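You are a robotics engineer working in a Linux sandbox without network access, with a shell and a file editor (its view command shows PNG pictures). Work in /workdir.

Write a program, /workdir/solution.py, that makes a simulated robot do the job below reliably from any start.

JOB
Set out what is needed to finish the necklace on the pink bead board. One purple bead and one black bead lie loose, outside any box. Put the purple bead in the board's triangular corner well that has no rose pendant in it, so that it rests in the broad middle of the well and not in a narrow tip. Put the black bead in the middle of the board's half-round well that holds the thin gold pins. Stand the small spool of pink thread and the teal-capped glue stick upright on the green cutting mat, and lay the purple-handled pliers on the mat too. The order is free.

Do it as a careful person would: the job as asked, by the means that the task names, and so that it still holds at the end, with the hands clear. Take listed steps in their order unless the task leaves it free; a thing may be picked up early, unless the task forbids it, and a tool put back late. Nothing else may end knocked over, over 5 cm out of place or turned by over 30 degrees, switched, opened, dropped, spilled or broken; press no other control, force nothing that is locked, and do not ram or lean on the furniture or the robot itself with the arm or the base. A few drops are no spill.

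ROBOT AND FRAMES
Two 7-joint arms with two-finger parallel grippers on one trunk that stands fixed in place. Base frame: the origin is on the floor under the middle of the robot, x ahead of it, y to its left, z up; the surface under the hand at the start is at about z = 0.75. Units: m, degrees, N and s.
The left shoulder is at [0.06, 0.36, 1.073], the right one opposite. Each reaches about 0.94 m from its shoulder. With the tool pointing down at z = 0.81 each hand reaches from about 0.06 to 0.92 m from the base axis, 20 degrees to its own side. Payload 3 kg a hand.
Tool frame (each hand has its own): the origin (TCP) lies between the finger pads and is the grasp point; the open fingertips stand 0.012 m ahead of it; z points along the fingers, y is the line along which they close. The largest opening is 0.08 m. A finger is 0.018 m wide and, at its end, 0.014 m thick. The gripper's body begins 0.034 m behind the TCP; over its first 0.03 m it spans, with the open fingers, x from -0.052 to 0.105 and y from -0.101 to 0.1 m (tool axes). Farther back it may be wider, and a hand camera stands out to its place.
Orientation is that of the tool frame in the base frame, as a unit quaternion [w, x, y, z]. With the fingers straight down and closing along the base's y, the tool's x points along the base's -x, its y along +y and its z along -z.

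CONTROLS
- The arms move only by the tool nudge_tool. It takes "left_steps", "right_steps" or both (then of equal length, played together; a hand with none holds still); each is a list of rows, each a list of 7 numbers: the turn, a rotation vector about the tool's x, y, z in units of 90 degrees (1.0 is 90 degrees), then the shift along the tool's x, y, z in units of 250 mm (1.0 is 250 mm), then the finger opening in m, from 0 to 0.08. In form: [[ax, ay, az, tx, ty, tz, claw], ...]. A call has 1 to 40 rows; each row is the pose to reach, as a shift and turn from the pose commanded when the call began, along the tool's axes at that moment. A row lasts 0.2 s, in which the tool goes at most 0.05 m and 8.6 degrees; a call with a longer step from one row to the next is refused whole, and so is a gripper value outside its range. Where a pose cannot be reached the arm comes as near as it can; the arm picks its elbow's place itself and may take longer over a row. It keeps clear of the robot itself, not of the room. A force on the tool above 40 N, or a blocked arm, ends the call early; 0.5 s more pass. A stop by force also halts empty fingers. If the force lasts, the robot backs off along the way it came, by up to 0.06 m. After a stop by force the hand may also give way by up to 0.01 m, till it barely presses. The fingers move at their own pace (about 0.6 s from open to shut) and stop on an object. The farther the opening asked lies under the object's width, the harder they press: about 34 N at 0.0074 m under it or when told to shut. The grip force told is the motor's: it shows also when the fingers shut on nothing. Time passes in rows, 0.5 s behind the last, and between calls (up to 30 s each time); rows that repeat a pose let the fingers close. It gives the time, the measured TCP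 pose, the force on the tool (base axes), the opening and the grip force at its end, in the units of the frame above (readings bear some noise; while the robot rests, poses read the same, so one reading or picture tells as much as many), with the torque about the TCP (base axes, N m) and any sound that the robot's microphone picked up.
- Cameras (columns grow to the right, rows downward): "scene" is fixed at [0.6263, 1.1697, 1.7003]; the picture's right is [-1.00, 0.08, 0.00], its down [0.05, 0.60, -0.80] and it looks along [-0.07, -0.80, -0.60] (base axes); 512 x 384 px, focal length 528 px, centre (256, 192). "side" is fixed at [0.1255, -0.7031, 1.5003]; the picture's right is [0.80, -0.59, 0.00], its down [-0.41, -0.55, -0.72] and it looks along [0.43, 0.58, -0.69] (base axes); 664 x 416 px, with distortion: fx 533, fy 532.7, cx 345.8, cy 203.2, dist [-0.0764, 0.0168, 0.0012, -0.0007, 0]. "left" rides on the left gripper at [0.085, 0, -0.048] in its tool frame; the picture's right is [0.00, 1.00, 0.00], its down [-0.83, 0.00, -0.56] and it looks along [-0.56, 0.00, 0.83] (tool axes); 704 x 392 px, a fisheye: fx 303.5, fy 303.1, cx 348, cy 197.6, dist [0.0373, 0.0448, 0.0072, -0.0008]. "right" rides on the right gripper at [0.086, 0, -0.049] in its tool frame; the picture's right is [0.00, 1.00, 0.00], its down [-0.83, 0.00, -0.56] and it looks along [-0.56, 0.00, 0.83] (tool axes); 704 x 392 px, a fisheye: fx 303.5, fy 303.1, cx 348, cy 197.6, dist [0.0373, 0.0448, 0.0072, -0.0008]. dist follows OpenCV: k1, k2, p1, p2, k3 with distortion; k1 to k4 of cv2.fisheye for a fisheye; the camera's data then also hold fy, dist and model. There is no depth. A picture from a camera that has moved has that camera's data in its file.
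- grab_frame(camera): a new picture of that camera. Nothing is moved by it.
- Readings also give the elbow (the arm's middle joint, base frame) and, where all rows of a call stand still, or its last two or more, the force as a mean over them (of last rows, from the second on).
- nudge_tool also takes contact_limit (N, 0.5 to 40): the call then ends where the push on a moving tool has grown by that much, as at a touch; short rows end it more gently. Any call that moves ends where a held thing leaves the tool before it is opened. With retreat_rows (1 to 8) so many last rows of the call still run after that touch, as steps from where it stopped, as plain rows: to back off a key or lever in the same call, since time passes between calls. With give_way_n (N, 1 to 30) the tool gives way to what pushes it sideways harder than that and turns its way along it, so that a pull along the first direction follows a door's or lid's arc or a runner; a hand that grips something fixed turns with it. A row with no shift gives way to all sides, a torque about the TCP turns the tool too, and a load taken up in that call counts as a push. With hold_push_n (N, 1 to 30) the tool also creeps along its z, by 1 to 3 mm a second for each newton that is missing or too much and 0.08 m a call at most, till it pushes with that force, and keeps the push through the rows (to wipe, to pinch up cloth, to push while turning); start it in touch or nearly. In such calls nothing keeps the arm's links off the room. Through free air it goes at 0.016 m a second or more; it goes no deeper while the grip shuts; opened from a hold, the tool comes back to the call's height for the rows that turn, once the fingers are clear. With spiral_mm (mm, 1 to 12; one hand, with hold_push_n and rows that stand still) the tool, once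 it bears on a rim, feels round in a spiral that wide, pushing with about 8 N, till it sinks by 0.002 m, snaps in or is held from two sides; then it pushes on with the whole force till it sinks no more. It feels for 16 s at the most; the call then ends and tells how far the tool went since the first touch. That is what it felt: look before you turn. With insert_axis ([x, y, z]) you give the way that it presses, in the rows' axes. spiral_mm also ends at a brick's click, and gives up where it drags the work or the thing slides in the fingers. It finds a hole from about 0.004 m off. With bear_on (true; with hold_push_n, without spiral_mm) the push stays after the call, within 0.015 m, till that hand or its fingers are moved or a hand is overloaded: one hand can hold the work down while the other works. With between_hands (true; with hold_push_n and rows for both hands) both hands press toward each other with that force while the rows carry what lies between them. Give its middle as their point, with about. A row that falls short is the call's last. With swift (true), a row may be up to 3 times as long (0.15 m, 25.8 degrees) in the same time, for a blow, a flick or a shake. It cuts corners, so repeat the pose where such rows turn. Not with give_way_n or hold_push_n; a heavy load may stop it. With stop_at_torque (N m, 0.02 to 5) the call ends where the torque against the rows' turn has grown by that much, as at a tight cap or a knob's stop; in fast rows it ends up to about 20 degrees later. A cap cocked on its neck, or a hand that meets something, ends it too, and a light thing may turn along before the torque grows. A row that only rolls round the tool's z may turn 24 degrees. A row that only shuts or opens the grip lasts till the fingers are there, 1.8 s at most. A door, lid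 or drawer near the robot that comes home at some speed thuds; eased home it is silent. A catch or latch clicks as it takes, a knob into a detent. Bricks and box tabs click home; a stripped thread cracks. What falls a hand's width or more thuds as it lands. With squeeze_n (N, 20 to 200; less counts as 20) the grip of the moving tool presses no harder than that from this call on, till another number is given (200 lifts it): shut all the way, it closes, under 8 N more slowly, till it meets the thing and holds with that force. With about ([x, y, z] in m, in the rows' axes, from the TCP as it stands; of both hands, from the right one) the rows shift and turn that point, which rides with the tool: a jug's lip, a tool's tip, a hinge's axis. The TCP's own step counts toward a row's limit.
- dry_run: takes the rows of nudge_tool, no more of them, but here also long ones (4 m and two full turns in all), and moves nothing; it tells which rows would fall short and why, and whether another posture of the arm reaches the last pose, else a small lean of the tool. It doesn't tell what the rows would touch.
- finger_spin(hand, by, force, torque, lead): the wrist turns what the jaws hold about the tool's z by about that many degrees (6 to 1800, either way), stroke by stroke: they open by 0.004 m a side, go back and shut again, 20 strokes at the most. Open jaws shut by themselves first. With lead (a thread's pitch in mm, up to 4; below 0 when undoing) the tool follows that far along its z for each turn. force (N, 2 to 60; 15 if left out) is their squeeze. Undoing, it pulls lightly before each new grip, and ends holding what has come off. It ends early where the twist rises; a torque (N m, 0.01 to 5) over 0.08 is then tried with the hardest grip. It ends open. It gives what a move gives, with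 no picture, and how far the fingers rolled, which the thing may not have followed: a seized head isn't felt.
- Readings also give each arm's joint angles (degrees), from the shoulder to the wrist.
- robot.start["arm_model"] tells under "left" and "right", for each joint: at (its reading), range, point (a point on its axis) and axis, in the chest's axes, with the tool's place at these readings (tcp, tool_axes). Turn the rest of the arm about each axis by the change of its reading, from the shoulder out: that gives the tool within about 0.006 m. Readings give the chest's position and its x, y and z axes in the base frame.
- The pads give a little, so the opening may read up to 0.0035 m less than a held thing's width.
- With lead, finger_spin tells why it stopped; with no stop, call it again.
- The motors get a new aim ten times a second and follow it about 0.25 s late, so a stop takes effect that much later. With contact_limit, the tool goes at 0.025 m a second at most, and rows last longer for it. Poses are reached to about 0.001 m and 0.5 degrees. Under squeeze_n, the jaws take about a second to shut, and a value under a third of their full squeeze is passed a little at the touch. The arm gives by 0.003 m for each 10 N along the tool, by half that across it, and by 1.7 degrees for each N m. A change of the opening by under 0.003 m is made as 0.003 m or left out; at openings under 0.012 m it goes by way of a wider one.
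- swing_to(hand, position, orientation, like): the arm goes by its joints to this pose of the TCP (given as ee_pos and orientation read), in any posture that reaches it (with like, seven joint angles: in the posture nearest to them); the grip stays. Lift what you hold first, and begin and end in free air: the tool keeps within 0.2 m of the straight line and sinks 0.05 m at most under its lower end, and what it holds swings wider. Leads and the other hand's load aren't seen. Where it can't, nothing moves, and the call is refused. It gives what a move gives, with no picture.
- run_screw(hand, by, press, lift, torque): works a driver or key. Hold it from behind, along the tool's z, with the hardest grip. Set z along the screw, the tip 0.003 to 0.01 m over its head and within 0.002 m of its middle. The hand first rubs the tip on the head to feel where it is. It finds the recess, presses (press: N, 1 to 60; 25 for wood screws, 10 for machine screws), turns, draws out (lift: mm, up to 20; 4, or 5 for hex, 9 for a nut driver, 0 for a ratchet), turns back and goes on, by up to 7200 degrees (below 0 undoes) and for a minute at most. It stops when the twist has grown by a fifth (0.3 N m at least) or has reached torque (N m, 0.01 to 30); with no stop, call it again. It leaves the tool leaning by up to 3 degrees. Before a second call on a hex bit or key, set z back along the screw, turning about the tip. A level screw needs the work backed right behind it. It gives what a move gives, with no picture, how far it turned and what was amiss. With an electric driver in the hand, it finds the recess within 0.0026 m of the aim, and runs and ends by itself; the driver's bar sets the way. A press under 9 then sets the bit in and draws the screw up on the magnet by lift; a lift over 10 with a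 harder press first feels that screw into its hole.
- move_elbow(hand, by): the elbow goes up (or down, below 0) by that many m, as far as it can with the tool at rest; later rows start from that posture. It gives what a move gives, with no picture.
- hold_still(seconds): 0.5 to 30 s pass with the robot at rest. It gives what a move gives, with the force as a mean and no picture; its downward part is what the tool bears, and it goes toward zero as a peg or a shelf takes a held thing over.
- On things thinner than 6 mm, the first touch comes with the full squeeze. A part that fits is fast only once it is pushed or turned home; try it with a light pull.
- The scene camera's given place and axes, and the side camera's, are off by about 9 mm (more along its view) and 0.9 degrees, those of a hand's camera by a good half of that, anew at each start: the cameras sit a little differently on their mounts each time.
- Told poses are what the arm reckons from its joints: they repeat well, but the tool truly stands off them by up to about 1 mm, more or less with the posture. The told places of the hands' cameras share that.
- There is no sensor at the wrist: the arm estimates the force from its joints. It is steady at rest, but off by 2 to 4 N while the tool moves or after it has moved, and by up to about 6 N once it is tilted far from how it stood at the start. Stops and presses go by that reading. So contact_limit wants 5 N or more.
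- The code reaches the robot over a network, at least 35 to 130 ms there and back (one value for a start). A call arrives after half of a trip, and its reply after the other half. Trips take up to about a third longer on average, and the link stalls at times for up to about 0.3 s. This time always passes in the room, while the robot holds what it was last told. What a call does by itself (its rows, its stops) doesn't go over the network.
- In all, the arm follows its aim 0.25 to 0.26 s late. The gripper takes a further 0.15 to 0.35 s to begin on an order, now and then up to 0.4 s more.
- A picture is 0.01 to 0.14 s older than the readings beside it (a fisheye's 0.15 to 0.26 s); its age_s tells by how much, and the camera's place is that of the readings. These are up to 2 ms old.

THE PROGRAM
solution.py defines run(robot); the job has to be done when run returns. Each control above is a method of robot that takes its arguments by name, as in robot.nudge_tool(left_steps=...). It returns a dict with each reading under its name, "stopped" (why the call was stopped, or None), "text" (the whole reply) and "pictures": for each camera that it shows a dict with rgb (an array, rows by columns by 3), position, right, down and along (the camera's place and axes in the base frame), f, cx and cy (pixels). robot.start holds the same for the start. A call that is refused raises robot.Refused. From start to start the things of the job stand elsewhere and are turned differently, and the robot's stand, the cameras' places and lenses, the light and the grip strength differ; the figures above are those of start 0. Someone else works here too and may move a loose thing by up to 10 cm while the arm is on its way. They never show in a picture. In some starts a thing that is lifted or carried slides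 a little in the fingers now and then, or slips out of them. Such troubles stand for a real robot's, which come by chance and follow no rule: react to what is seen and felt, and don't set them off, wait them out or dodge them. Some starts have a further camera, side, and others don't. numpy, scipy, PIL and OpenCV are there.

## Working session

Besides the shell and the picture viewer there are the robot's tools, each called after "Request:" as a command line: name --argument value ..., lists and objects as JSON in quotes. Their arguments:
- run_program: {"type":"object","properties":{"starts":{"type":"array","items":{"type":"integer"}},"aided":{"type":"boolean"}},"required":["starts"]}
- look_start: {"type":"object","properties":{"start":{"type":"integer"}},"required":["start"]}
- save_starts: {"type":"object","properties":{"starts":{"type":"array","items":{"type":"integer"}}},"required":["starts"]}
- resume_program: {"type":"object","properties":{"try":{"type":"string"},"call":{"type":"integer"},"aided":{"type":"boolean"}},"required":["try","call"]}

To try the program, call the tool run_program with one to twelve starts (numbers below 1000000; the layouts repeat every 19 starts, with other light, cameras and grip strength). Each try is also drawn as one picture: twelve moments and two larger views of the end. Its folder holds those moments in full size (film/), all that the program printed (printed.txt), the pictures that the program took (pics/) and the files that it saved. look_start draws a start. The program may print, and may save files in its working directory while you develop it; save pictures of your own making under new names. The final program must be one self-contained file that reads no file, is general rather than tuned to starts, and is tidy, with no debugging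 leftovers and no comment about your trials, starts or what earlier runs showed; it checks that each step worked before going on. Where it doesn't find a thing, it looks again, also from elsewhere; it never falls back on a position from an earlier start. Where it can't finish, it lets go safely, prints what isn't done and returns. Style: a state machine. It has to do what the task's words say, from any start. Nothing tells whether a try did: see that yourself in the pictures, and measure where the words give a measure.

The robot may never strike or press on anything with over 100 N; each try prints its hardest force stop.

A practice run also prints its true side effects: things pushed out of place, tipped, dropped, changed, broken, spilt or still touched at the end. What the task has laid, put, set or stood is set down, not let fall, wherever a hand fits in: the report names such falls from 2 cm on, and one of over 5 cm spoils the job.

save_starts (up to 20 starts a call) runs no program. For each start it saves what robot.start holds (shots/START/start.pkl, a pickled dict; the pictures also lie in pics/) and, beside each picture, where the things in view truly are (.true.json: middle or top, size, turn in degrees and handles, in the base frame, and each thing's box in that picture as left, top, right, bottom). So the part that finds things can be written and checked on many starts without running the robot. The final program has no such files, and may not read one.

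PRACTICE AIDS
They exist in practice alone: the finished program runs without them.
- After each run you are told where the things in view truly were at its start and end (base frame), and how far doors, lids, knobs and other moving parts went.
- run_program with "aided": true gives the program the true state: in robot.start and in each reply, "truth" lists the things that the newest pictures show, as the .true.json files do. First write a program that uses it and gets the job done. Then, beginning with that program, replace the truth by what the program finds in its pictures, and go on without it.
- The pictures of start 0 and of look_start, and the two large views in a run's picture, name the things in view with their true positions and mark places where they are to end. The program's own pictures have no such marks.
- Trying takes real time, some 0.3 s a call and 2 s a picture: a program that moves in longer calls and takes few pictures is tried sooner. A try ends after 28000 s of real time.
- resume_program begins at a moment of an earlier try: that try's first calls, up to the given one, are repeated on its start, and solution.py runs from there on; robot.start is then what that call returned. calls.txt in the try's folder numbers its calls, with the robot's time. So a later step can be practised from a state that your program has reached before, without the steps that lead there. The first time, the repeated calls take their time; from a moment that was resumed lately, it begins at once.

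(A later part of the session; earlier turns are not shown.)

```bash
cd /workdir && ls -la . src dev && cat src/10_head.py src/20_geom.py src/25_colour.py src/30_cam.py
```

```text
.:
total 40
drwxr-xr-x  9 agent agent 4096 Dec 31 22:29 .
drwxr-xr-x 22 root  root  4096 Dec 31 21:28 ..
drwxr-xr-x  2 agent agent 4096 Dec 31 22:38 dev
drwxr-xr-x  2 agent agent 4096 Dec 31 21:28 pics
drwxr-xr-x 17 agent agent 4096 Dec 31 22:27 runs
drwxr-xr-x 21 agent agent 4096 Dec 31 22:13 shots
-rw-r--r--  1 agent agent 3106 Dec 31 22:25 solution.py
drwxr-xr-x  2 agent agent 4096 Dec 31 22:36 src
drwxr-xr-x  3 agent agent 4096 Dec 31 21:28 start0
drwxr-xr-x  2 agent agent 4096 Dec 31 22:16 view

dev:
total 56
drwxr-xr-x 2 agent agent 4096 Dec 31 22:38 .
drwxr-xr-x 9 agent agent 4096 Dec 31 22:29 ..
-rw-r--r-- 1 agent agent 2030 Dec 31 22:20 base0.py
-rw-r--r-- 1 agent agent 3467 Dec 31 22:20 cal0.py
-rw-r--r-- 1 agent agent  934 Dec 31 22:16 cam0.py
-rw-r--r-- 1 agent agent 1344 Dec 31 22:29 lib.py
-rw-r--r-- 1 agent agent  484 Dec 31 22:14 mont.py
-rw-r--r-- 1 agent agent  600 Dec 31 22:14 summ.py
-rw-r--r-- 1 agent agent  579 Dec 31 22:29 t_cal.py
-rw-r--r-- 1 agent agent  477 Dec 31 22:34 t_cls.py
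-rw-r--r-- 1 agent agent 3153 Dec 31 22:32 t_col.py
-rw-r--r-- 1 agent agent 1859 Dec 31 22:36 t_find.py
-rw-r--r-- 1 agent agent 1242 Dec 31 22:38 t_fp.py

src:
total 56
drwxr-xr-x 2 agent agent 4096 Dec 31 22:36 .
drwxr-xr-x 9 agent agent 4096 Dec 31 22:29 ..
-rw-r--r-- 1 agent agent  648 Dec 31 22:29 10_head.py
-rw-r--r-- 1 agent agent 2348 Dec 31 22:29 20_geom.py
-rw-r--r-- 1 agent agent 2082 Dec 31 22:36 25_colour.py
-rw-r--r-- 1 agent agent 8388 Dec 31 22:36 30_cam.py
-rw-r--r-- 1 agent agent 5448 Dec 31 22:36 40_forms.py
-rw-r--r-- 1 agent agent 6329 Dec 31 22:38 50_find.py
-rw-r--r-- 1 agent agent 4270 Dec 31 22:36 60_bench.py
"""Set out the beads and tools for the necklace.

Everything is found with the hand cameras, which are first calibrated on the cutting mat.
A state machine then takes one thing at a time: find, plan, grasp, carry, set down, check.
Units are metres, degrees and newtons, in the robot's base frame.
"""
import itertools
from dataclasses import dataclass, field
from enum import Enum, auto

import cv2
import numpy as np
from scipy import ndimage, optimize
from scipy.spatial.distance import cdist
from scipy.spatial.transform import Rotation

# Heights of the surfaces.
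TABLE = 0.750
MAT = TABLE + 0.003
WELL_FLOOR = MAT + 0.002
BOARD = MAT + 0.013


# ---------------------------------------------------------------- geometry

def wrap(angle, period=360.0):
    return (angle + period / 2) % period - period / 2


def heading(vector):
    return float(np.degrees(np.arctan2(vector[1], vector[0])))


def turn2(angle):
    c, s = np.cos(np.radians(angle)), np.sin(np.radians(angle))
    return np.array([[c, -s], [s, c]])


def at_height(xy, z):
    xy = np.asarray(xy, float)[..., :2]
    return np.concatenate([xy, np.broadcast_to(z, xy.shape[:-1])[..., None]], -1)


def distance(a, b):
    """Distance in the plane of the table."""
    return float(np.linalg.norm(np.asarray(a)[:2] - np.asarray(b)[:2]))


def ring(radius, count):
    angles = np.arange(count) * 2 * np.pi / count
    return radius * np.stack([np.cos(angles), np.sin(angles)], -1)


def disc(radius, step):
    line = np.arange(-(radius // step), radius // step + 1) * step
    points = np.stack(np.meshgrid(line, line), -1).reshape(-1, 2)
    return points[np.linalg.norm(points, axis=1) <= radius]


def block(step, *ranges):
    """Points that fill a box given by one (low, high) pair for each axis."""
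    lines = [np.linspace(a, b, int(np.ceil((b - a) / step)) + 1) for a, b in ranges]
    return np.stack(np.meshgrid(*lines, indexing="ij"), -1).reshape(-1, len(ranges))


def blur(image, sigma):
    return cv2.GaussianBlur(np.asarray(image, np.float32), (0, 0), sigma)


def ramp(value, low, high):
    """A soft threshold: 0 at low, 1 at high."""
    return np.clip((value - low) / (high - low), 0, 1)


class Grid:
    """A top-down raster; rows run along x and columns along y."""

    def __init__(self, low, high, cell):
        self.low, self.cell = np.asarray(low, float)[:2], cell
        self.shape = tuple(np.round((np.asarray(high)[:2] - self.low) / cell).astype(int) + 1)
        self.points = self.place(np.moveaxis(np.indices(self.shape), 0, -1))

    @classmethod
    def around(cls, middle, radius, cell):
        middle = np.asarray(middle)[:2]
        return cls(middle - radius, middle + radius, cell)

    def place(self, index):
        return self.low + np.asarray(index) * self.cell

    def index(self, points):
        index = np.round((np.asarray(points)[..., :2] - self.low) / self.cell).astype(int)
        return tuple(np.clip(index[..., axis], 0, self.shape[axis] - 1) for axis in (0, 1))


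# ---------------------------------------------------------------- colours

WOOD_TINT = (0.21, -0.30)       # log(red / green) and log(blue / green) of the table
MOUNT_SPREAD = np.array([0.005, 0.005, 0.01, 0.01, 0.01, 0.01])


def colour_layers(rgb, seen):
    """Soft colour classes of a colour-balanced picture, each from 0 to 1."""
    def tints(sigma):
        soft = blur(rgb, sigma) + 4.0
        return np.log(soft[..., 0] / soft[..., 1]), np.log(soft[..., 2] / soft[..., 1]), soft.mean(2)

    def morph(image, operation, size):
        return cv2.morphologyEx(image, operation, np.ones((size, size), np.uint8))

    red, blue, level = tints(0.7)
    calm_red, calm_blue, calm_level = tints(1.2)
    unshaded = ramp(calm_level / morph(calm_level, cv2.MORPH_CLOSE, 21), 0.62, 0.72)
    wood = (ramp(calm_red, 0.07, 0.11) * ramp(calm_red, 0.36, 0.31) * unshaded
            * ramp(calm_blue + 0.5 * calm_red, -0.06, -0.10) * ramp(calm_blue, -0.56, -0.48))
    mat = (ramp(calm_red, -0.06, -0.11) * ramp(calm_red, -0.62, -0.52)
           * ramp(calm_blue, 0.04, -0.01) * ramp(calm_blue, -0.36, -0.28))
    pink = ramp(red, 0.16, 0.26) * ramp(blue, -0.14, -0.07) * ramp(blue - 0.4 * red, 0.06, 0.0)
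    white = (ramp(red, -0.11, -0.04) * ramp(red, 0.22, 0.15) * ramp(blue, -0.21, -0.13)
             * ramp(blue, 0.16, 0.10) * ramp(level, 70, 100))
    classes = {
        "wood": morph(wood, cv2.MORPH_OPEN, 5),
        "mat": morph(mat, cv2.MORPH_OPEN, 5),
        "pink": pink,
        "white": white,
        "board": np.maximum(pink, white * ramp(level, 170, 210)),
        "thread": pink * ramp(red, 0.30, 0.45),
        "teal": ramp(red, -0.36, -0.60) * ramp(blue, -0.14, -0.05) * ramp(blue, 0.30, 0.20),
        "purple": ramp(blue - 0.3 * red, -0.05, 0.12) * ramp(red, -0.05, 0.08),
        "shade": ramp(level / morph(level, cv2.MORPH_CLOSE, 31), 0.85, 0.60),
    }
    layers = {name: (value * seen).astype(np.float32) for name, value in classes.items()}
    layers.update(level=level, red=red, blue=blue, seen=seen.astype(np.float32), rgb=rgb)
    return layers


# ---------------------------------------------------------------- hand cameras

class Camera:
    """What has been learnt about one hand camera: its mounting error and its colour cast."""

    def __init__(self):
        self.error = np.zeros(6)
        self.gain = np.ones(3, np.float32)

    def balance(self, views):
        """Set the colour gains so that the wood of the table gets its nominal tint."""
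        rgb = np.concatenate([v.rgb[20:270:4, 120:-120:4].reshape(-1, 3) for v in views]) + 1.0
        red, blue = np.log(rgb[:, 0] / rgb[:, 1]), np.log(rgb[:, 2] / rgb[:, 1])
        wood = (red > 0.03) & (blue < -0.12) & (rgb[:, 1] > 70) & (rgb[:, 0] < 245)
        if wood.sum() > 500:
            self.gain = np.exp([WOOD_TINT[0] - np.median(red[wood]), 0,
                                WOOD_TINT[1] - np.median(blue[wood])]).astype(np.float32)
        for view in views:
            view.forget()

    def calibrate(self, views):
        """Fit the mounting error so that rays to the same marks meet; tell whether they do."""
        marks = [view.marks() for view in views]
        origins = np.array([view.told_origin for view in views])
        axes = np.array([view.told_axes for view in views])

        def sight(error, index, rays):
            rays = rays @ Rotation.from_rotvec(error[3:]).as_matrix().T
            rays = np.einsum("...ij,...j->...i", axes[index], rays)
            origin = origins[index] + axes[index] @ error[:3]
            slope = rays[:, :2] / rays[:, 2:]
            return origin[..., :2] + slope * (TABLE - origin[..., 2:]), slope

        def pair_up(error, gate):
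            places = [sight(error, i, mark[0])[0] for i, mark in enumerate(marks)]
            found = []
            for i, j in itertools.combinations(range(len(views)), 2):
                if min(len(places[i]), len(places[j])) < 2:
                    continue
                unlike = cdist(marks[i][1], marks[j][1])
                apart = cdist(places[i], places[j])
                unlike[apart > gate] = 1e4
                best = unlike.argmin(1)
                first, second = np.partition(unlike, 1, axis=1)[:, :2].T
                mutual = unlike.argmin(0)[best] == np.arange(len(best))
                keep = np.flatnonzero(mutual & (first < 230) & (first < 0.7 * second))
                found.append((np.full(len(keep), i), marks[i][0][keep], np.full(len(keep), j),
                              marks[j][0][best[keep]], marks[i][2][keep]))
            return [np.concatenate(column) for column in zip(*found)]

        def misses(error, i, rays_i, j, rays_j, heights):
            (a, slope_a), (b, slope_b) = sight(error, i, rays_i), sight(error, j, rays_j)
            gap, slope = a - b, slope_a - slope_b
            height = -(gap * slope).sum(1) / np.maximum((slope * slope).sum(1), 1e-6)
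            height = np.clip(height, heights[:, 0] - TABLE, heights[:, 1] - TABLE)
            return gap + slope * height[:, None]

        def fit(error, pairs, scales):
            def residuals(e):
                return np.r_[misses(e, *pairs).ravel(), 0.001 * e / MOUNT_SPREAD]
            for scale in scales:
                result = optimize.least_squares(residuals, error, loss="cauchy", f_scale=scale,
                                                x_scale=MOUNT_SPREAD)
                error = result.x
            return result

        pairs = pair_up(np.zeros(6), 0.04)
        if not pairs or len(pairs[0]) < 30:
            return False
        trials = [fit(np.array([0, 0, along, 0, 0, 0]), pairs, (0.003, 0.001))
                  for along in (-0.012, 0.0, 0.012)]
        error = min(trials, key=lambda trial: trial.cost).x
        pairs = pair_up(error, 0.012)
        self.error = fit(error, pairs, (0.001,)).x
        agreeing = np.linalg.norm(misses(self.error, *pairs), axis=1) < 0.0015
        return agreeing.sum() >= 80 and agreeing.mean() > 0.5


class View:
    """One fisheye picture with its corrected pose and its colour classes."""

    def __init__(self, picture, camera, opening):
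        self.rgb = np.asarray(picture["rgb"])
        self.camera, self.opening = camera, opening
        self.told_origin = np.asarray(picture["position"], float)
        self.told_axes = np.array([picture[k] for k in ("right", "down", "along")], float).T
        self.focal = np.array([picture["f"], picture.get("fy", picture["f"])])
        self.centre = np.array([picture["cx"], picture["cy"]])
        self.lens = np.r_[np.asarray(picture.get("dist", np.zeros(4)))[:4][::-1], 1.0]
        self.layers = {}

    def forget(self):
        self.layers = {}

    @property
    def origin(self):
        return self.told_origin + self.told_axes @ self.camera.error[:3]

    @property
    def axes(self):
        return self.told_axes @ Rotation.from_rotvec(self.camera.error[3:]).as_matrix()

    def pixels(self, points):
        local = (np.asarray(points) - self.origin) @ self.axes
        off_axis = np.maximum(np.hypot(local[..., 0], local[..., 1]), 1e-9)
        angle = np.minimum(np.arctan2(off_axis, local[..., 2]), 1.5)
        stretch = angle * np.polyval(self.lens, angle * angle) / off_axis
        return local[..., :2] * stretch[..., None] * self.focal + self.centre

    def rays(self, pixels):
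        """Unit rays through pixels, in the camera's own axes."""
        flat = (np.asarray(pixels, float) - self.centre) / self.focal
        bent = np.maximum(np.linalg.norm(flat, axis=-1, keepdims=True), 1e-9)
        angle = bent
        for _ in range(30):
            angle = (angle + bent / np.polyval(self.lens, angle * angle)) / 2
        return np.concatenate([flat / bent * np.sin(angle), np.cos(angle)], -1)

    def ground(self, pixels, z):
        rays = self.rays(pixels) @ self.axes.T
        return self.origin + rays * (z - self.origin[2]) / np.minimum(rays[..., 2:], -0.05)

    def sample(self, name, points):
        """A layer's values where the points appear; 0 outside the picture."""
        return self.read(name, self.pixels(points))

    def read(self, name, pixels):
        flat = pixels.astype(np.float32).reshape(-1, 2)
        padded = np.resize(flat, (len(flat) // 512 + 1, 512, 2))
        layer = self.layer(name)
        values = cv2.remap(layer, padded, None, cv2.INTER_LINEAR).reshape(-1, *layer.shape[2:])
        return values[:len(flat)].reshape(pixels.shape[:-1] + layer.shape[2:])

    def shows(self, points, slant=55):
        return (self.sample("seen", points) > 0.9) & (self.slant(points) < slant)

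    def slant(self, points):
        """How far from the vertical the camera looks at the points."""
        offset = np.asarray(points) - self.origin
        return np.degrees(np.arctan2(np.hypot(offset[..., 0], offset[..., 1]), -offset[..., 2]))

    def layer(self, name):
        if not self.layers:
            self.layers = colour_layers(self.rgb * self.camera.gain, self.unobstructed())
        return self.layers[name]

    def unobstructed(self):
        """The part of the picture that lies within the lens and is not hidden by the hand."""
        rows, columns = np.indices(self.rgb.shape[:2])
        across = np.abs(columns - self.centre[0]) / self.focal[0]
        down = (rows - self.centre[1]) / self.focal[1]
        fingers = (down > 0.21) & (across > 4.0 * self.opening - 0.08)
        return (np.hypot(across, down) < 1.12) & (down < 0.52) & ~fingers

    def marks(self):
        """Distinct marks near the table: their rays, descriptors and possible heights."""
        grid = Grid.around(self.origin, 0.36, 0.001)
        points = at_height(grid.points, MAT)
        grey = cv2.createCLAHE(2.0, (6, 6)).apply(
            np.clip(self.sample("level", points), 0, 255).astype(np.uint8))
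        usable = ndimage.binary_erosion(self.shows(points), iterations=6)
        sift = cv2.SIFT_create(2000, contrastThreshold=0.015)
        keys, descriptors = sift.detectAndCompute(grey, usable.astype(np.uint8))
        if not keys:
            return np.zeros((0, 3)), np.zeros((0, 128)), np.zeros((0, 2))
        places = at_height(grid.place([key.pt[::-1] for key in keys]), MAT)
        heights = np.tile([TABLE, TABLE + 0.03], (len(keys), 1))
        for name, z in (("wood", TABLE), ("mat", MAT)):
            heights[blur(self.sample(name, points), 5)[grid.index(places)] > 0.9] = z
        return self.rays(self.pixels(places)), descriptors, heights
```

```bash
cd /workdir && cat src/40_forms.py src/50_find.py src/60_bench.py
```

```text
# ---------------------------------------------------------------- shapes of the things

@dataclass(eq=False)
class Form:
    """One way in which a thing rests. Points are in its own frame, from the surface up."""
    key: tuple                  # colour class, height and size of the patch that gives it away
    body: np.ndarray            # points on its surface
    grip: tuple                 # TCP along its x, and above the surface
    opening: float              # of the fingers on the way down
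    width: tuple                # least and most that the fingers read when they hold it
    squeeze: float = 20
    pattern: tuple = ()         # (colour class, weight, points) as seen from above
    round: bool = True
    fallen_lean: float = None   # for a fallen thing: the hand's lean that stands it up

    @property
    def height(self):
        return self.body[:, 2].max()


def upright_body(radius, height):
    return np.concatenate([at_height(np.r_[ring(radius, 16), ring(radius / 2, 6)], z)
                           for z in np.linspace(0, height, int(height / 0.008) + 2)])


def lying_body(radius, length):
    return upright_body(radius, length)[:, ::-1] + [-length / 2, 0, radius]


def far_rim(radius, z):
    """The half of a circle away from the camera; a round pattern's x points at the camera."""
    points = ring(radius, 32)
    return at_height(points[points[:, 0] < 0.1 * radius], z)


def outline(half_x, half_y, step):
    points = block(step, (-half_x, half_x), (-half_y, half_y))
    return points[np.isclose(np.abs(points), [half_x, half_y]).any(1)]


def pliers_handles(offset):
    """Lines along both handles, `offset` outside their middles."""
    x = np.linspace(-0.046, 0.046, 12)
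    y = np.interp(x, (-0.01, 0.02, 0.05), (0.0207, 0.019, 0.0155)) + offset
    return np.r_[np.c_[x, y], np.c_[x, -y]]


BEAD_RADIUS = 0.004
PLIERS_HEAD = block(0.005, (0.055, 0.122), (-0.012, 0.012))

BEAD = Form(key=(None, BEAD_RADIUS, 0.004), body=upright_body(BEAD_RADIUS, 2 * BEAD_RADIUS),
            grip=(0, 0.013), opening=0.02, width=(0.004, 0.0092))
GLUE_UPRIGHT = Form(
    key=("teal", 0.097, 0.012), body=upright_body(0.0125, 0.097),
    grip=(0, 0.068), opening=0.06, width=(0.020, 0.028),
    pattern=(("teal", 0.5, at_height(disc(0.009, 0.003), 0.097)),
             ("teal", 0.5, at_height(ring(0.011, 24), 0.097)),
             ("teal", -1, far_rim(0.0145, 0.097))))
GLUE_FALLEN = Form(
    key=("teal", 0.0125, 0.012), body=lying_body(0.0125, 0.097), round=False, fallen_lean=-78,
    grip=(0.018, 0.016), opening=0.05, width=(0.020, 0.028), squeeze=30,
    pattern=(("teal", 0.7, at_height(block(0.004, (0.018, 0.046), (-0.007, 0.007)), 0.0125)),
             ("teal", -1, at_height(outline(0.023, 0.016, 0.004) + [0.032, 0], 0.0125)),
             ("white", 0.3, at_height(block(0.004, (-0.034, 0.010), (-0.008, 0.008)), 0.0125))))
SPOOL_UPRIGHT = Form(
    key=("white", 0.043, 0.014), body=upright_body(0.014, 0.043),
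    grip=(0, 0.026), opening=0.056, width=(0.012, 0.030),
    pattern=(("white", 0.7, at_height(np.r_[ring(0.007, 12), ring(0.0123, 24)], 0.043)),
             ("white", -0.7, far_rim(0.016, 0.043)),
             ("white", -0.3, at_height(disc(0.0016, 0.001), 0.043)),
             ("thread", 0.3, block(0.003, (0.009, 0.009), (-0.005, 0.005), (0.008, 0.014)))))
SPOOL_FALLEN = Form(
    key=("thread", 0.014, 0.012), body=lying_body(0.014, 0.043), round=False, fallen_lean=-60,
    grip=(0.003, 0.017), opening=0.05, width=(0.012, 0.030),
    pattern=(("thread", 0.8, at_height(block(0.004, (-0.012, 0.012), (-0.008, 0.008)), 0.018)),
             ("thread", -1, at_height(outline(0.024, 0.015, 0.004), 0.014)),
             ("white", 0.2, at_height(list(itertools.product((-0.02, 0.02), (-0.008, 0, 0.008))),
                                      0.02))))
PLIERS = Form(
    key=("purple", 0.008, 0.03), round=False,
    body=np.concatenate([at_height(np.r_[pliers_handles(0.007), pliers_handles(-0.007),
                                         pliers_handles(0) - [0.005, 0], PLIERS_HEAD], z)
                         for z in (0, 0.008, 0.017)]),
    grip=(0.038, 0.0145), opening=0.072, width=(0.036, 0.058), squeeze=40,
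    pattern=(("purple", 0.85, at_height(np.r_[pliers_handles(0.004), pliers_handles(-0.004)], 0.008)),
             ("purple", -0.7, at_height(np.r_[pliers_handles(0.0105), pliers_handles(-0.0105)], 0.008)),
             ("purple", -0.3, at_height(list(itertools.product((-0.055, 0.057), (-0.02, -0.016, 0.016, 0.02))),
                                        0.008)),
             ("shade", 0.15, at_height(block(0.005, (0.07, 0.11), (-0.005, 0.005)), 0.008))))


@dataclass(eq=False)
class Sighting:
    """Where a thing rests: a point of the surface under it, and its turn."""
    form: Form
    place: np.ndarray
    yaw: float = 0.0
    score: float = 0.0

    def world(self, points):
        points = np.asarray(points, float)
        return self.place + np.concatenate([points[..., :2] @ turn2(self.yaw).T, points[..., 2:]], -1)

    @property
    def body(self):
        return self.world(self.form.body)

    @property
    def grip(self):
        return self.world([self.form.grip[0], 0, self.form.grip[1]])


@dataclass(eq=False)
class Thing:
    name: str
    forms: tuple
    colour: str = None          # of a bead
    well: str = None            # where a bead belongs
    seen: Sighting = None
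    done: bool = False
    tries: int = 0


# ---------------------------------------------------------------- finding things

def peaks(view, name, z, size, limit=12):
    """Places at height z where a patch of a colour class and of about that size shows."""
    sigma = max(0.5 * size * view.focal[0] / max(view.origin[2] - z, 0.05), 0.6)
    soft = blur(view.layer(name), sigma)
    window = np.ones((2 * int(2 * sigma) + 3,) * 2, np.uint8)
    rows, columns = np.nonzero((soft == cv2.dilate(soft, window)) & (soft > 0.12))
    order = np.argsort(-soft[rows, columns])
    places = view.ground(np.c_[columns, rows][order], z)
    chosen = []
    for place in places[view.shows(places)]:
        if len(chosen) < limit and all(distance(place, other) > 1.5 * size for other in chosen):
            chosen.append(place)
    return chosen


def pattern_scores(view, pattern, poses, surface):
    """How well a pattern fits at each pose (x, y, yaw): 1 at best, 0 or less if not at all."""
    cos, sin = np.cos(np.radians(poses[:, 2:])), np.sin(np.radians(poses[:, 2:]))
    total = 0
    for name, weight, points in pattern:
        x = poses[:, :1] + cos * points[:, 0] - sin * points[:, 1]
        y = poses[:, 1:2] + sin * points[:, 0] + cos * points[:, 1]
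        pixels = view.pixels(at_height(np.stack([x, y], -1), surface + points[:, 2]))
        seen = view.read("seen", pixels).sum(1)
        total += weight * view.read(name, pixels).sum(1) / np.maximum(seen, 0.7 * len(points))
    return total


def climb(score, pose, stages):
    """Search ever finer grids round a pose; a stage is (reach, step, turn, turn step)."""
    best = 0.0
    for reach, step, turn, turn_step in stages:
        turns = np.arange(-turn, turn + 1e-9, turn_step)
        poses = pose + np.concatenate([at_height(disc(reach, step), t) for t in turns])
        scores = score(poses)
        best, pose = scores.max(), poses[scores.argmax()]
        near = (scores > best - 0.004) & (np.abs(poses[:, 2] - pose[2]) <= 2 * turn_step)
        pose = poses[near].mean(0)
        if best < 0.25:
            break
    return pose, float(best)


def match_pattern(view, form, seed, surface):
    def score(poses):
        return pattern_scores(view, form.pattern, poses, surface)

    if form.round:
        start = np.r_[seed[:2], heading(view.origin - seed)]
        stages = ((0.02, 0.002, 0, 1), (0.003, 0.0005, 0, 1))
    else:
        start = np.r_[seed[:2], 0]
        stages = ((0.044, 0.004, 180, 10), (0.006, 0.002, 10, 2.5), (0.002, 0.0005, 3, 1))
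    pose, best = climb(score, start, stages)
    return Sighting(form, at_height(pose, surface), 0.0 if form.round else wrap(pose[2]), best)


def match_bead(view, colour, seed, surface):
    """Centre a ball's outline near the seed, and rate its colour, size and roundness."""
    z = surface + BEAD_RADIUS
    ray = at_height(seed, z) - view.origin
    across = np.cross(ray, [1, 0, 0])
    plane = np.array([across, np.cross(ray, across)])
    plane /= np.linalg.norm(plane, axis=1, keepdims=True)

    def tones(poses, offsets):
        pixels = view.pixels(at_height(poses, z)[:, None] + offsets @ plane)
        red, blue = view.read("red", pixels), view.read("blue", pixels)
        return np.log(view.read("level", pixels) + 4), red, blue - 0.3 * red

    def contrast(inner, outer):
        darker, bluer = outer[0] - inner[0], inner[2] - outer[2]
        return darker if colour == "black" else 2 * bluer + 0.3 * darker

    def edge(poses):
        steps = contrast(tones(poses, ring(0.003, 20)), tones(poses, ring(0.005, 20)))
        return 0.3 + np.clip(steps, -0.2, 0.7).mean(1)

    pose, _ = climb(edge, at_height(seed, 0), ((0.004, 0.001, 0, 1), (0.001, 0.00025, 0, 1)))
    inside = [np.median(tone) for tone in tones(pose[None], disc(0.003, 0.00075))]
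    around = tones(pose[None], ring(0.0062, 20))
    if colour == "black":
        shape = ramp(contrast(inside, around), 0.12, 0.50).mean()
        tint = ramp(inside[2], 0.06, -0.02) * ramp(inside[1], 0.45, 0.35) * ramp(inside[1], -0.26, -0.16)
    else:
        shape = ramp(contrast(inside, around), 0.10, 0.45).mean()
        tint = ramp(inside[2], -0.12, 0.02) * ramp(inside[1], -0.02, 0.08)
    whole = view.shows(at_height(pose[:2] + ring(0.007, 8), z)).all()
    pixels = view.pixels(at_height(pose[:2] + np.r_[ring(0.011, 16), ring(0.016, 16)], surface))
    grounds = ("board",) if surface > MAT else ("wood", "mat")
    loose = ramp(sum(view.read(name, pixels).mean() for name in grounds), 0.25, 0.6)
    return Sighting(BEAD, at_height(pose, surface), 0.0, float(shape * tint * whole * loose))


def sightings(thing, view, bench, near=None, radius=None):
    """Every place in one view where the thing may be, optionally only near a point."""
    found = []
    for form in thing.forms:
        name, height, size = form.key
        name = name or ("shade" if thing.colour == "black" else thing.colour)
        for seed in peaks(view, name, TABLE + height, size, 150 if form is BEAD else 8):
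            if near is not None and distance(seed, near) > radius + 4 * size:
                continue
            surface = bench.surface(seed)
            if form is BEAD:
                found.append(match_bead(view, thing.colour, view.ground(
                    view.pixels(seed), surface + height), surface))
            else:
                found.append(match_pattern(view, form, seed, min(surface, MAT)))
    return [s for s in found if s.score > 0.4 and (near is None or distance(s.place, near) < radius)]


def best_sighting(thing, views, bench, near=None, radius=None, allowed=lambda sighting: True):
    """The sighting that the views agree on best, or None."""
    lists = [[s for s in sightings(thing, view, bench, near, radius) if allowed(s)] for view in views]
    best, best_support = None, 0.0
    for sighting in itertools.chain(*lists):
        key = sighting.world([0, 0, sighting.form.key[1]])
        votes = [max((s.score for s in found if s.form is sighting.form
                      and distance(s.place, sighting.place) < 0.006), default=0.0)
                 for view, found in zip(views, lists) if view.shows(key)]
        support = sum(votes) / (len(votes) + 0.5) + 0.1 * sighting.score
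        if sighting.score > 0.55 and support > max(best_support, 0.3):
            best, best_support = sighting, support
    return best


# ---------------------------------------------------------------- the mat and the board

# In the board's own frame: x runs from the arch of its grooves to their open end.
BOARD_HALF = np.array([0.161, 0.1195])
CORNER_WELL = np.array([-0.122, 0.085])         # broad middle; mirrored in y for the other one
PIN_WELL = np.array([-0.053, 0.0])
ARCH_CENTRE, NECKLACE_RADIUS, PIN_WELL_RADIUS = np.array([-0.031, 0.0]), 0.092, 0.048


@dataclass
class Plate:
    """A flat rectangle: the mat or the board."""
    middle: np.ndarray
    yaw: float
    half: np.ndarray

    def local(self, points):
        return (np.asarray(points)[..., :2] - self.middle) @ turn2(self.yaw)

    def world(self, points):
        return self.middle + np.asarray(points) @ turn2(self.yaw).T

    def depth(self, points):
        """How far inside the outline points lie."""
        return (self.half - np.abs(self.local(points))).min(-1)


def fuse(views, name, points, slant=55):
    """A layer's mean at points over the views that show them."""
    total = count = 0
    for view in views:
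        shown = view.shows(points, slant)
        total, count = total + view.sample(name, points) * shown, count + shown
    return total / np.maximum(count, 1)


def largest_plate(views, name, z):
    grid = Grid((0.1, -0.9), (1.2, 0.9), 0.003)
    mask = ndimage.binary_opening(fuse(views, name, at_height(grid.points, z)) > 0.4, iterations=2)
    labels, count = ndimage.label(ndimage.binary_closing(mask, iterations=2))
    if not count:
        return None
    cells = np.argwhere(labels == np.bincount(labels[labels > 0]).argmax())
    middle, size, angle = cv2.minAreaRect(cells.astype(np.float32))
    if size[0] < size[1]:
        size, angle = size[::-1], angle + 90
    return Plate(grid.place(middle), wrap(angle, 180), (np.array(size) + 1) * grid.cell / 2)


def fit_board(views, guess, reach):
    """Fit the board's outline near a guess; None where the views don't bear it out."""
    inner, outer = outline(*(BOARD_HALF - 0.002), 0.008), outline(*(BOARD_HALF + 0.002), 0.008)
    grid = Grid.around(guess.middle, 0.21 + reach, 0.001)
    points = at_height(grid.points, WELL_FLOOR)
    known = np.any([view.shows(points, 50) for view in views], axis=0)
    image = blur((fuse(views, "board", points, 50) - 0.5) * known, 0.8)

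    def score(poses):
        turns = np.array([turn2(yaw) for yaw in poses[:, 2]])
        inside, outside = (image[grid.index(poses[:, None, :2] + np.einsum("nij,kj->nki", turns, p))]
                           for p in (inner, outer))
        return (inside.mean(1) - outside.mean(1)) / shown

    shown = known[grid.index(guess.world(inner))].mean()
    if shown < 0.3:
        return None
    pose, best = climb(score, np.r_[guess.middle, guess.yaw],
                       ((reach, 0.002, 4, 1), (0.003, 0.0005, 1, 0.25)))
    return Plate(pose[:2], pose[2], BOARD_HALF) if best > 0.55 else None


def find_board(views):
    """The board, with its arch told from its open end by the necklace that lies in it."""
    guess = largest_plate(views, "board", WELL_FLOOR)
    board = guess and fit_board(views, Plate(guess.middle, guess.yaw, BOARD_HALF), 0.02)
    if not board:
        return None
    arch = ring(NECKLACE_RADIUS, 80)
    arch = arch[arch[:, 0] < -0.04] + ARCH_CENTRE
    pink = [fuse(views, "pink", at_height(board.world(arch * end), BOARD)).mean() for end in (1, -1)]
    board.yaw = wrap(board.yaw + 180 * (pink[1] < pink[0]))
    return board


def corner_signs(views, board):
    """For both corner wells: how far the relief there exceeds that of the opposite one."""
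    result = []
    for side in (1, -1):
        rim = block(0.002, (-0.1465, -0.1415), (0.058 * side, 0.094 * side) if side > 0 else (-0.094, -0.058))
        floor = (CORNER_WELL + [-0.004, -0.006] + disc(0.008, 0.001)) * [1, side]
        a = []
        for view in views:
            p = at_height(board.world(rim), BOARD)
            f = at_height(board.world(floor), BOARD + 0.006)
            if view.shows(p, 45).all():
                a.append((view.sample("level", p).std(), view.sample("blue", p).mean(),view.sample("red", p).mean(), view.sample("blue", f).mean(), view.sample("red", f).mean()))
        result.append(np.median(a, 0))
    return result
```

```bash
cd /workdir && cat dev/lib.py dev/base0.py dev/t_find.py; cat solution.py
```

```text
import glob,pickle,os,sys,types,json
import numpy as np, cv2
def source(): return ''.join(open(f).read() for f in sorted(glob.glob('/workdir/src/*.py')))
def load():
    open('/tmp/sol_dev.py','w').write(source()); sys.path.insert(0,'/tmp')
    import importlib, sol_dev; return sol_dev
S=load()
def survey(s,cal=True):
    d=f'/workdir/runs/005_start{s}'; cams={h:S.Camera() for h in('left','right')}; V={}
    for f in sorted(glob.glob(d+'/*.pkl')):
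        n=os.path.basename(f)[:-4]
        if n in('truth','cal'): continue
        r=pickle.load(open(f,'rb')); (h,p),=r['pictures'].items()
        V[n]=S.View(p,cams[h],.08); V[n].truth={t['name']:t for t in r['truth']}
    for h in cams: cams[h].balance([V[f'c{h}{i}'] for i in range(6)])
    if cal:
        c=pickle.load(open(d+'/cal.pkl','rb'))
        for h in cams: cams[h].error=c[h]
    return V,cams,pickle.load(open(d+'/truth.pkl','rb'))
def show(tiles,cols,path='/workdir/view/t.png'):
    tiles=[np.clip(t,0,255).astype(np.uint8) for t in tiles]
    tiles=[np.dstack([t]*3) if t.ndim==2 else t for t in tiles]
    H=max(t.shape[0] for t in tiles);W=max(t.shape[1] for t in tiles)
    can=np.zeros((-(-len(tiles)//cols)*H,cols*W,3),np.uint8)
    for i,t in enumerate(tiles): can[i//cols*H:i//cols*H+t.shape[0],i%cols*W:i%cols*W+t.shape[1]]=t
    cv2.imwrite(path,can[:,:,::-1])
import numpy as np, cv2, pickle, time
from scipy.spatial.transform import Rotation as Rot
def qR(q): return Rot.from_quat([q[1],q[2],q[3],q[0]]).as_matrix()
def toolR(yaw=0,pitch=0,roll=0):
    D=np.diag([-1.,1,-1])
    return Rot.from_euler('ZYX',[yaw,-pitch,roll],degrees=True).as_matrix()@D
class B:
    def __init__(s,robot):
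        s.r=robot; s.last=robot.start; s.n=0
        s.grip={'left':.08,'right':.08}
        s.cmd={h:s.pose(h) for h in s.grip}
    def pose(s,h): return np.array(s.last[h+'_ee_pos']),qR(s.last[h+'_orientation'])
    def move(s,h,p=None,R=None,grip=None,step=.045,ang=8,hold=1,**kw):
        p0,R0=s.cmd[h]
        p=p0 if p is None else np.array(p,float); R=R0 if R is None else R
        if grip is not None: s.grip[h]=grip
        d=R0.T@(np.array(p)-p0); rv=Rot.from_matrix(R0.T@R).as_rotvec(degrees=True)
        n=int(max(1,np.ceil(np.linalg.norm(d)/step),np.ceil(np.linalg.norm(rv)/ang)))
        rows=[[*(rv*k/n/90),*(d*k/n/.25),s.grip[h]] for k in range(1,n+1)]
        rows+=[rows[-1]]*hold
        s.last=s.r.nudge_tool(**{h+'_steps':[[float(x) for x in r] for r in rows]},**kw)
        p1,R1=s.pose(h)
        s.cmd[h]=(p,R)
        if s.last['stopped'] or np.linalg.norm(p1-p)>.003: s.cmd[h]=(p1,R1)
        print('mv',h[0],np.round(p,4),'err',np.round((p1-p)*1000,1),round(Rot.from_matrix(R1.T@R).magnitude()*57.3,2),s.last['stopped'],'t',s.last['clock'],'F',s.last[h+'_ft_force'],'w',s.last[h+'_grip_width'],s.last[h+'_gripper_force'],{k:v for k,v in s.last.items() if not k.startswith(('left_','right_','chest')) and k not in('text','truth','pictures','stopped','clock') and 'allow' not in k})
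        return s.last
    def snap(s,cam,name):
        r=s.r.grab_frame(camera=cam)
        d={k:v for k,v in r.items()}; d['reading']={k:v for k,v in s.last.items() if k not in('pictures','truth')}
        pickle.dump(d,open(name+'.pkl','wb'))
        cv2.imwrite(name+'.png',r['pictures'][cam]['rgb'][:,:,::-1])
        s.truth={t['name']:t for t in r.get('truth',[])}
        return r
from lib import *
import time
class B:
    def surface(s,p): return S.WELL_FLOOR if s.board.depth(p)>0 else S.MAT if s.mat.depth(p)>0 else S.TABLE
TH={'gl':(S.Thing('g',(S.GLUE_UPRIGHT,S.GLUE_FALLEN)),'glue stick'),'sp':(S.Thing('s',(S.SPOOL_UPRIGHT,S.SPOOL_FALLEN)),'thread spool'),'pl':(S.Thing('p',(S.PLIERS,)),'pliers'),
 'pb':(S.Thing('pb',(S.BEAD,),'purple'),'8 mm purple pearl bead'),'bb':(S.Thing('bb',(S.BEAD,),'black'),'8 mm black pearl bead')}
for s in map(int,sys.argv[1:]):
    V,cams,T=survey(s); sv=[v for n,v in V.items() if n[:2] in('cl','cr')]
    t=time.time(); b=B(); b.mat=S.largest_plate(sv,'mat',S.MAT); b.board=S.find_board(sv)
    pw=np.array(T['bead board pin well']['top'][:2]); cw=np.array(T['bead board corner well']['top'][:2])
    e=lambda bd:None if bd is None else (np.round((bd.world(S.PIN_WELL)-pw)*1000,1),np.round((bd.world(S.CORNER_WELL*[1,-1])-cw)*1000,1),round(bd.yaw,1))
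    print(s,'mat',np.round((b.mat.middle-T['cutting mat']['centre'][:2])*1000),np.round(b.mat.half,3),'board',*e(b.board),'| cw',e(S.fit_board([V['cw']],b.board,.01)),round(time.time()-t,1))
    print('    pend',*np.round(S.corner_signs(sv,b.board),2))
    out=''
    for k,(th,n) in TH.items():
        t=time.time(); c=np.array(T[n]['centre'][:2])
        if k=='pl': c=c+S.turn2(T[n]['yaw'])@[-.035,.007]
        r=S.best_sighting(th,sv,b,allowed=lambda s:b.board.depth(s.place)<0); t=time.time()-t
        al=sorted(S.sightings(th,V[k],b),key=lambda s:-s.score)
        f=lambda r:'NONE' if r is None else '%s%.2f(%.1f,%.1f%s)'%('' if r.form is th.forms[0] else 'LY',r.score,*(r.place[:2]-c)*1000,',%.0f'%S.wrap(r.yaw-T[n]['yaw']) if k=='pl' else '')
        out+=f' {k}:{f(r)} '+f(al[0] if al else None)+(' 2nd %.2f'%max([0]+[a.score for a in al if S.distance(a.place,c)>.006 or a.form is not th.forms[0]]))+' %.0fs |'%t
    print('   ',out)
import numpy as np, cv2, pickle, time
from scipy.spatial.transform import Rotation as Rot
def qR(q): return Rot.from_quat([q[1],q[2],q[3],q[0]]).as_matrix()
def toolR(yaw=0,pitch=0,roll=0):
    D=np.diag([-1.,1,-1])
    return Rot.from_euler('ZYX',[yaw,-pitch,roll],degrees=True).as_matrix()@D
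class B:
    def __init__(s,robot):
        s.r=robot; s.last=robot.start; s.n=0
        s.grip={'left':.08,'right':.08}
        s.cmd={h:s.pose(h) for h in s.grip}
    def pose(s,h): return np.array(s.last[h+'_ee_pos']),qR(s.last[h+'_orientation'])
    def move(s,h,p=None,R=None,grip=None,step=.045,ang=8,hold=1,**kw):
        p0,R0=s.cmd[h]
        p=p0 if p is None else np.array(p,float); R=R0 if R is None else R
        if grip is not None: s.grip[h]=grip
        d=R0.T@(np.array(p)-p0); rv=Rot.from_matrix(R0.T@R).as_rotvec(degrees=True)
        n=int(max(1,np.ceil(np.linalg.norm(d)/step),np.ceil(np.linalg.norm(rv)/ang)))
        rows=[[*(rv*k/n/90),*(d*k/n/.25),s.grip[h]] for k in range(1,n+1)]
        rows+=[rows[-1]]*hold
        s.last=s.r.nudge_tool(**{h+'_steps':[[float(x) for x in r] for r in rows]},**kw)
        p1,R1=s.pose(h)
        s.cmd[h]=(p,R)
        if s.last['stopped'] or np.linalg.norm(p1-p)>.003: s.cmd[h]=(p1,R1)
        0 and print('mv',h[0],np.round(p,4),'err',np.round((p1-p)*1000,1),round(Rot.from_matrix(R1.T@R).magnitude()*57.3,2),s.last['stopped'],'t',s.last['clock'],'F',s.last[h+'_ft_force'],'w',s.last[h+'_grip_width'],s.last[h+'_gripper_force'],{k:v for k,v in s.last.items() if not k.startswith(('left_','right_','chest')) and k not in('text','truth','pictures','stopped','clock') and 'allow' not in k})
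        return s.last
    def snap(s,cam,name):
        r=s.r.grab_frame(camera=cam)
        d={k:v for k,v in r.items()}; d['reading']={k:v for k,v in s.last.items() if k not in('pictures','truth')}
        pickle.dump(d,open(name+'.pkl','wb'))
        s.truth={t['name']:t for t in r.get('truth',[])}
        return r
def run(robot):
    b=B(robot); T={}
    def snap(h,n):
        b.snap(h,n); T.update(b.truth)
    def aim(h,pt,dist,yaw,pitch):
        R=toolR(yaw,pitch); al=R@np.array([-.56,0,.83])
        b.move(h,np.array(pt)-al*dist-R@np.array([.085,0,-.048]),R,hold=2)
    b.move('left',[.35,.55,1.0],toolR())
    for h,sg in(('right',-1),('left',1)):
        for i,(p,o) in enumerate((([.40,.45,1.0],(0,-15)),([.40,.12,1.0],(0,-15)),([.62,.40,1.0],(0,-15)),([.62,.08,1.0],(0,-15)),([.68,.05,.95],(-55,-10)),([.66,.16,.95],(55,-10)))):
            b.move(h,[p[0],p[1]*sg,p[2]],toolR(o[0]*sg,o[1]),hold=2); snap(h,f'c{h}{i}')
        for n,k,d in (('8 mm purple pearl bead','pb',.21),('8 mm black pearl bead','bb',.21),('pliers','pl',.26),('thread spool','sp',.22),('glue stick','gl',.22),('bead board corner well','cw',.2),('bead board pin well','pw',.22)):
            if n not in T: continue
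            c=T[n].get('centre',T[n].get('top'))
            if (k in('pb','bb','pl','cw'))==(h=='right'):
                aim(h,c,d,0,-15 if k!='pw' else 0); snap(h,k)
        b.move(h,[.35,.55*sg,1.0],toolR())
    pickle.dump(T,open('truth.pkl','wb'))
```

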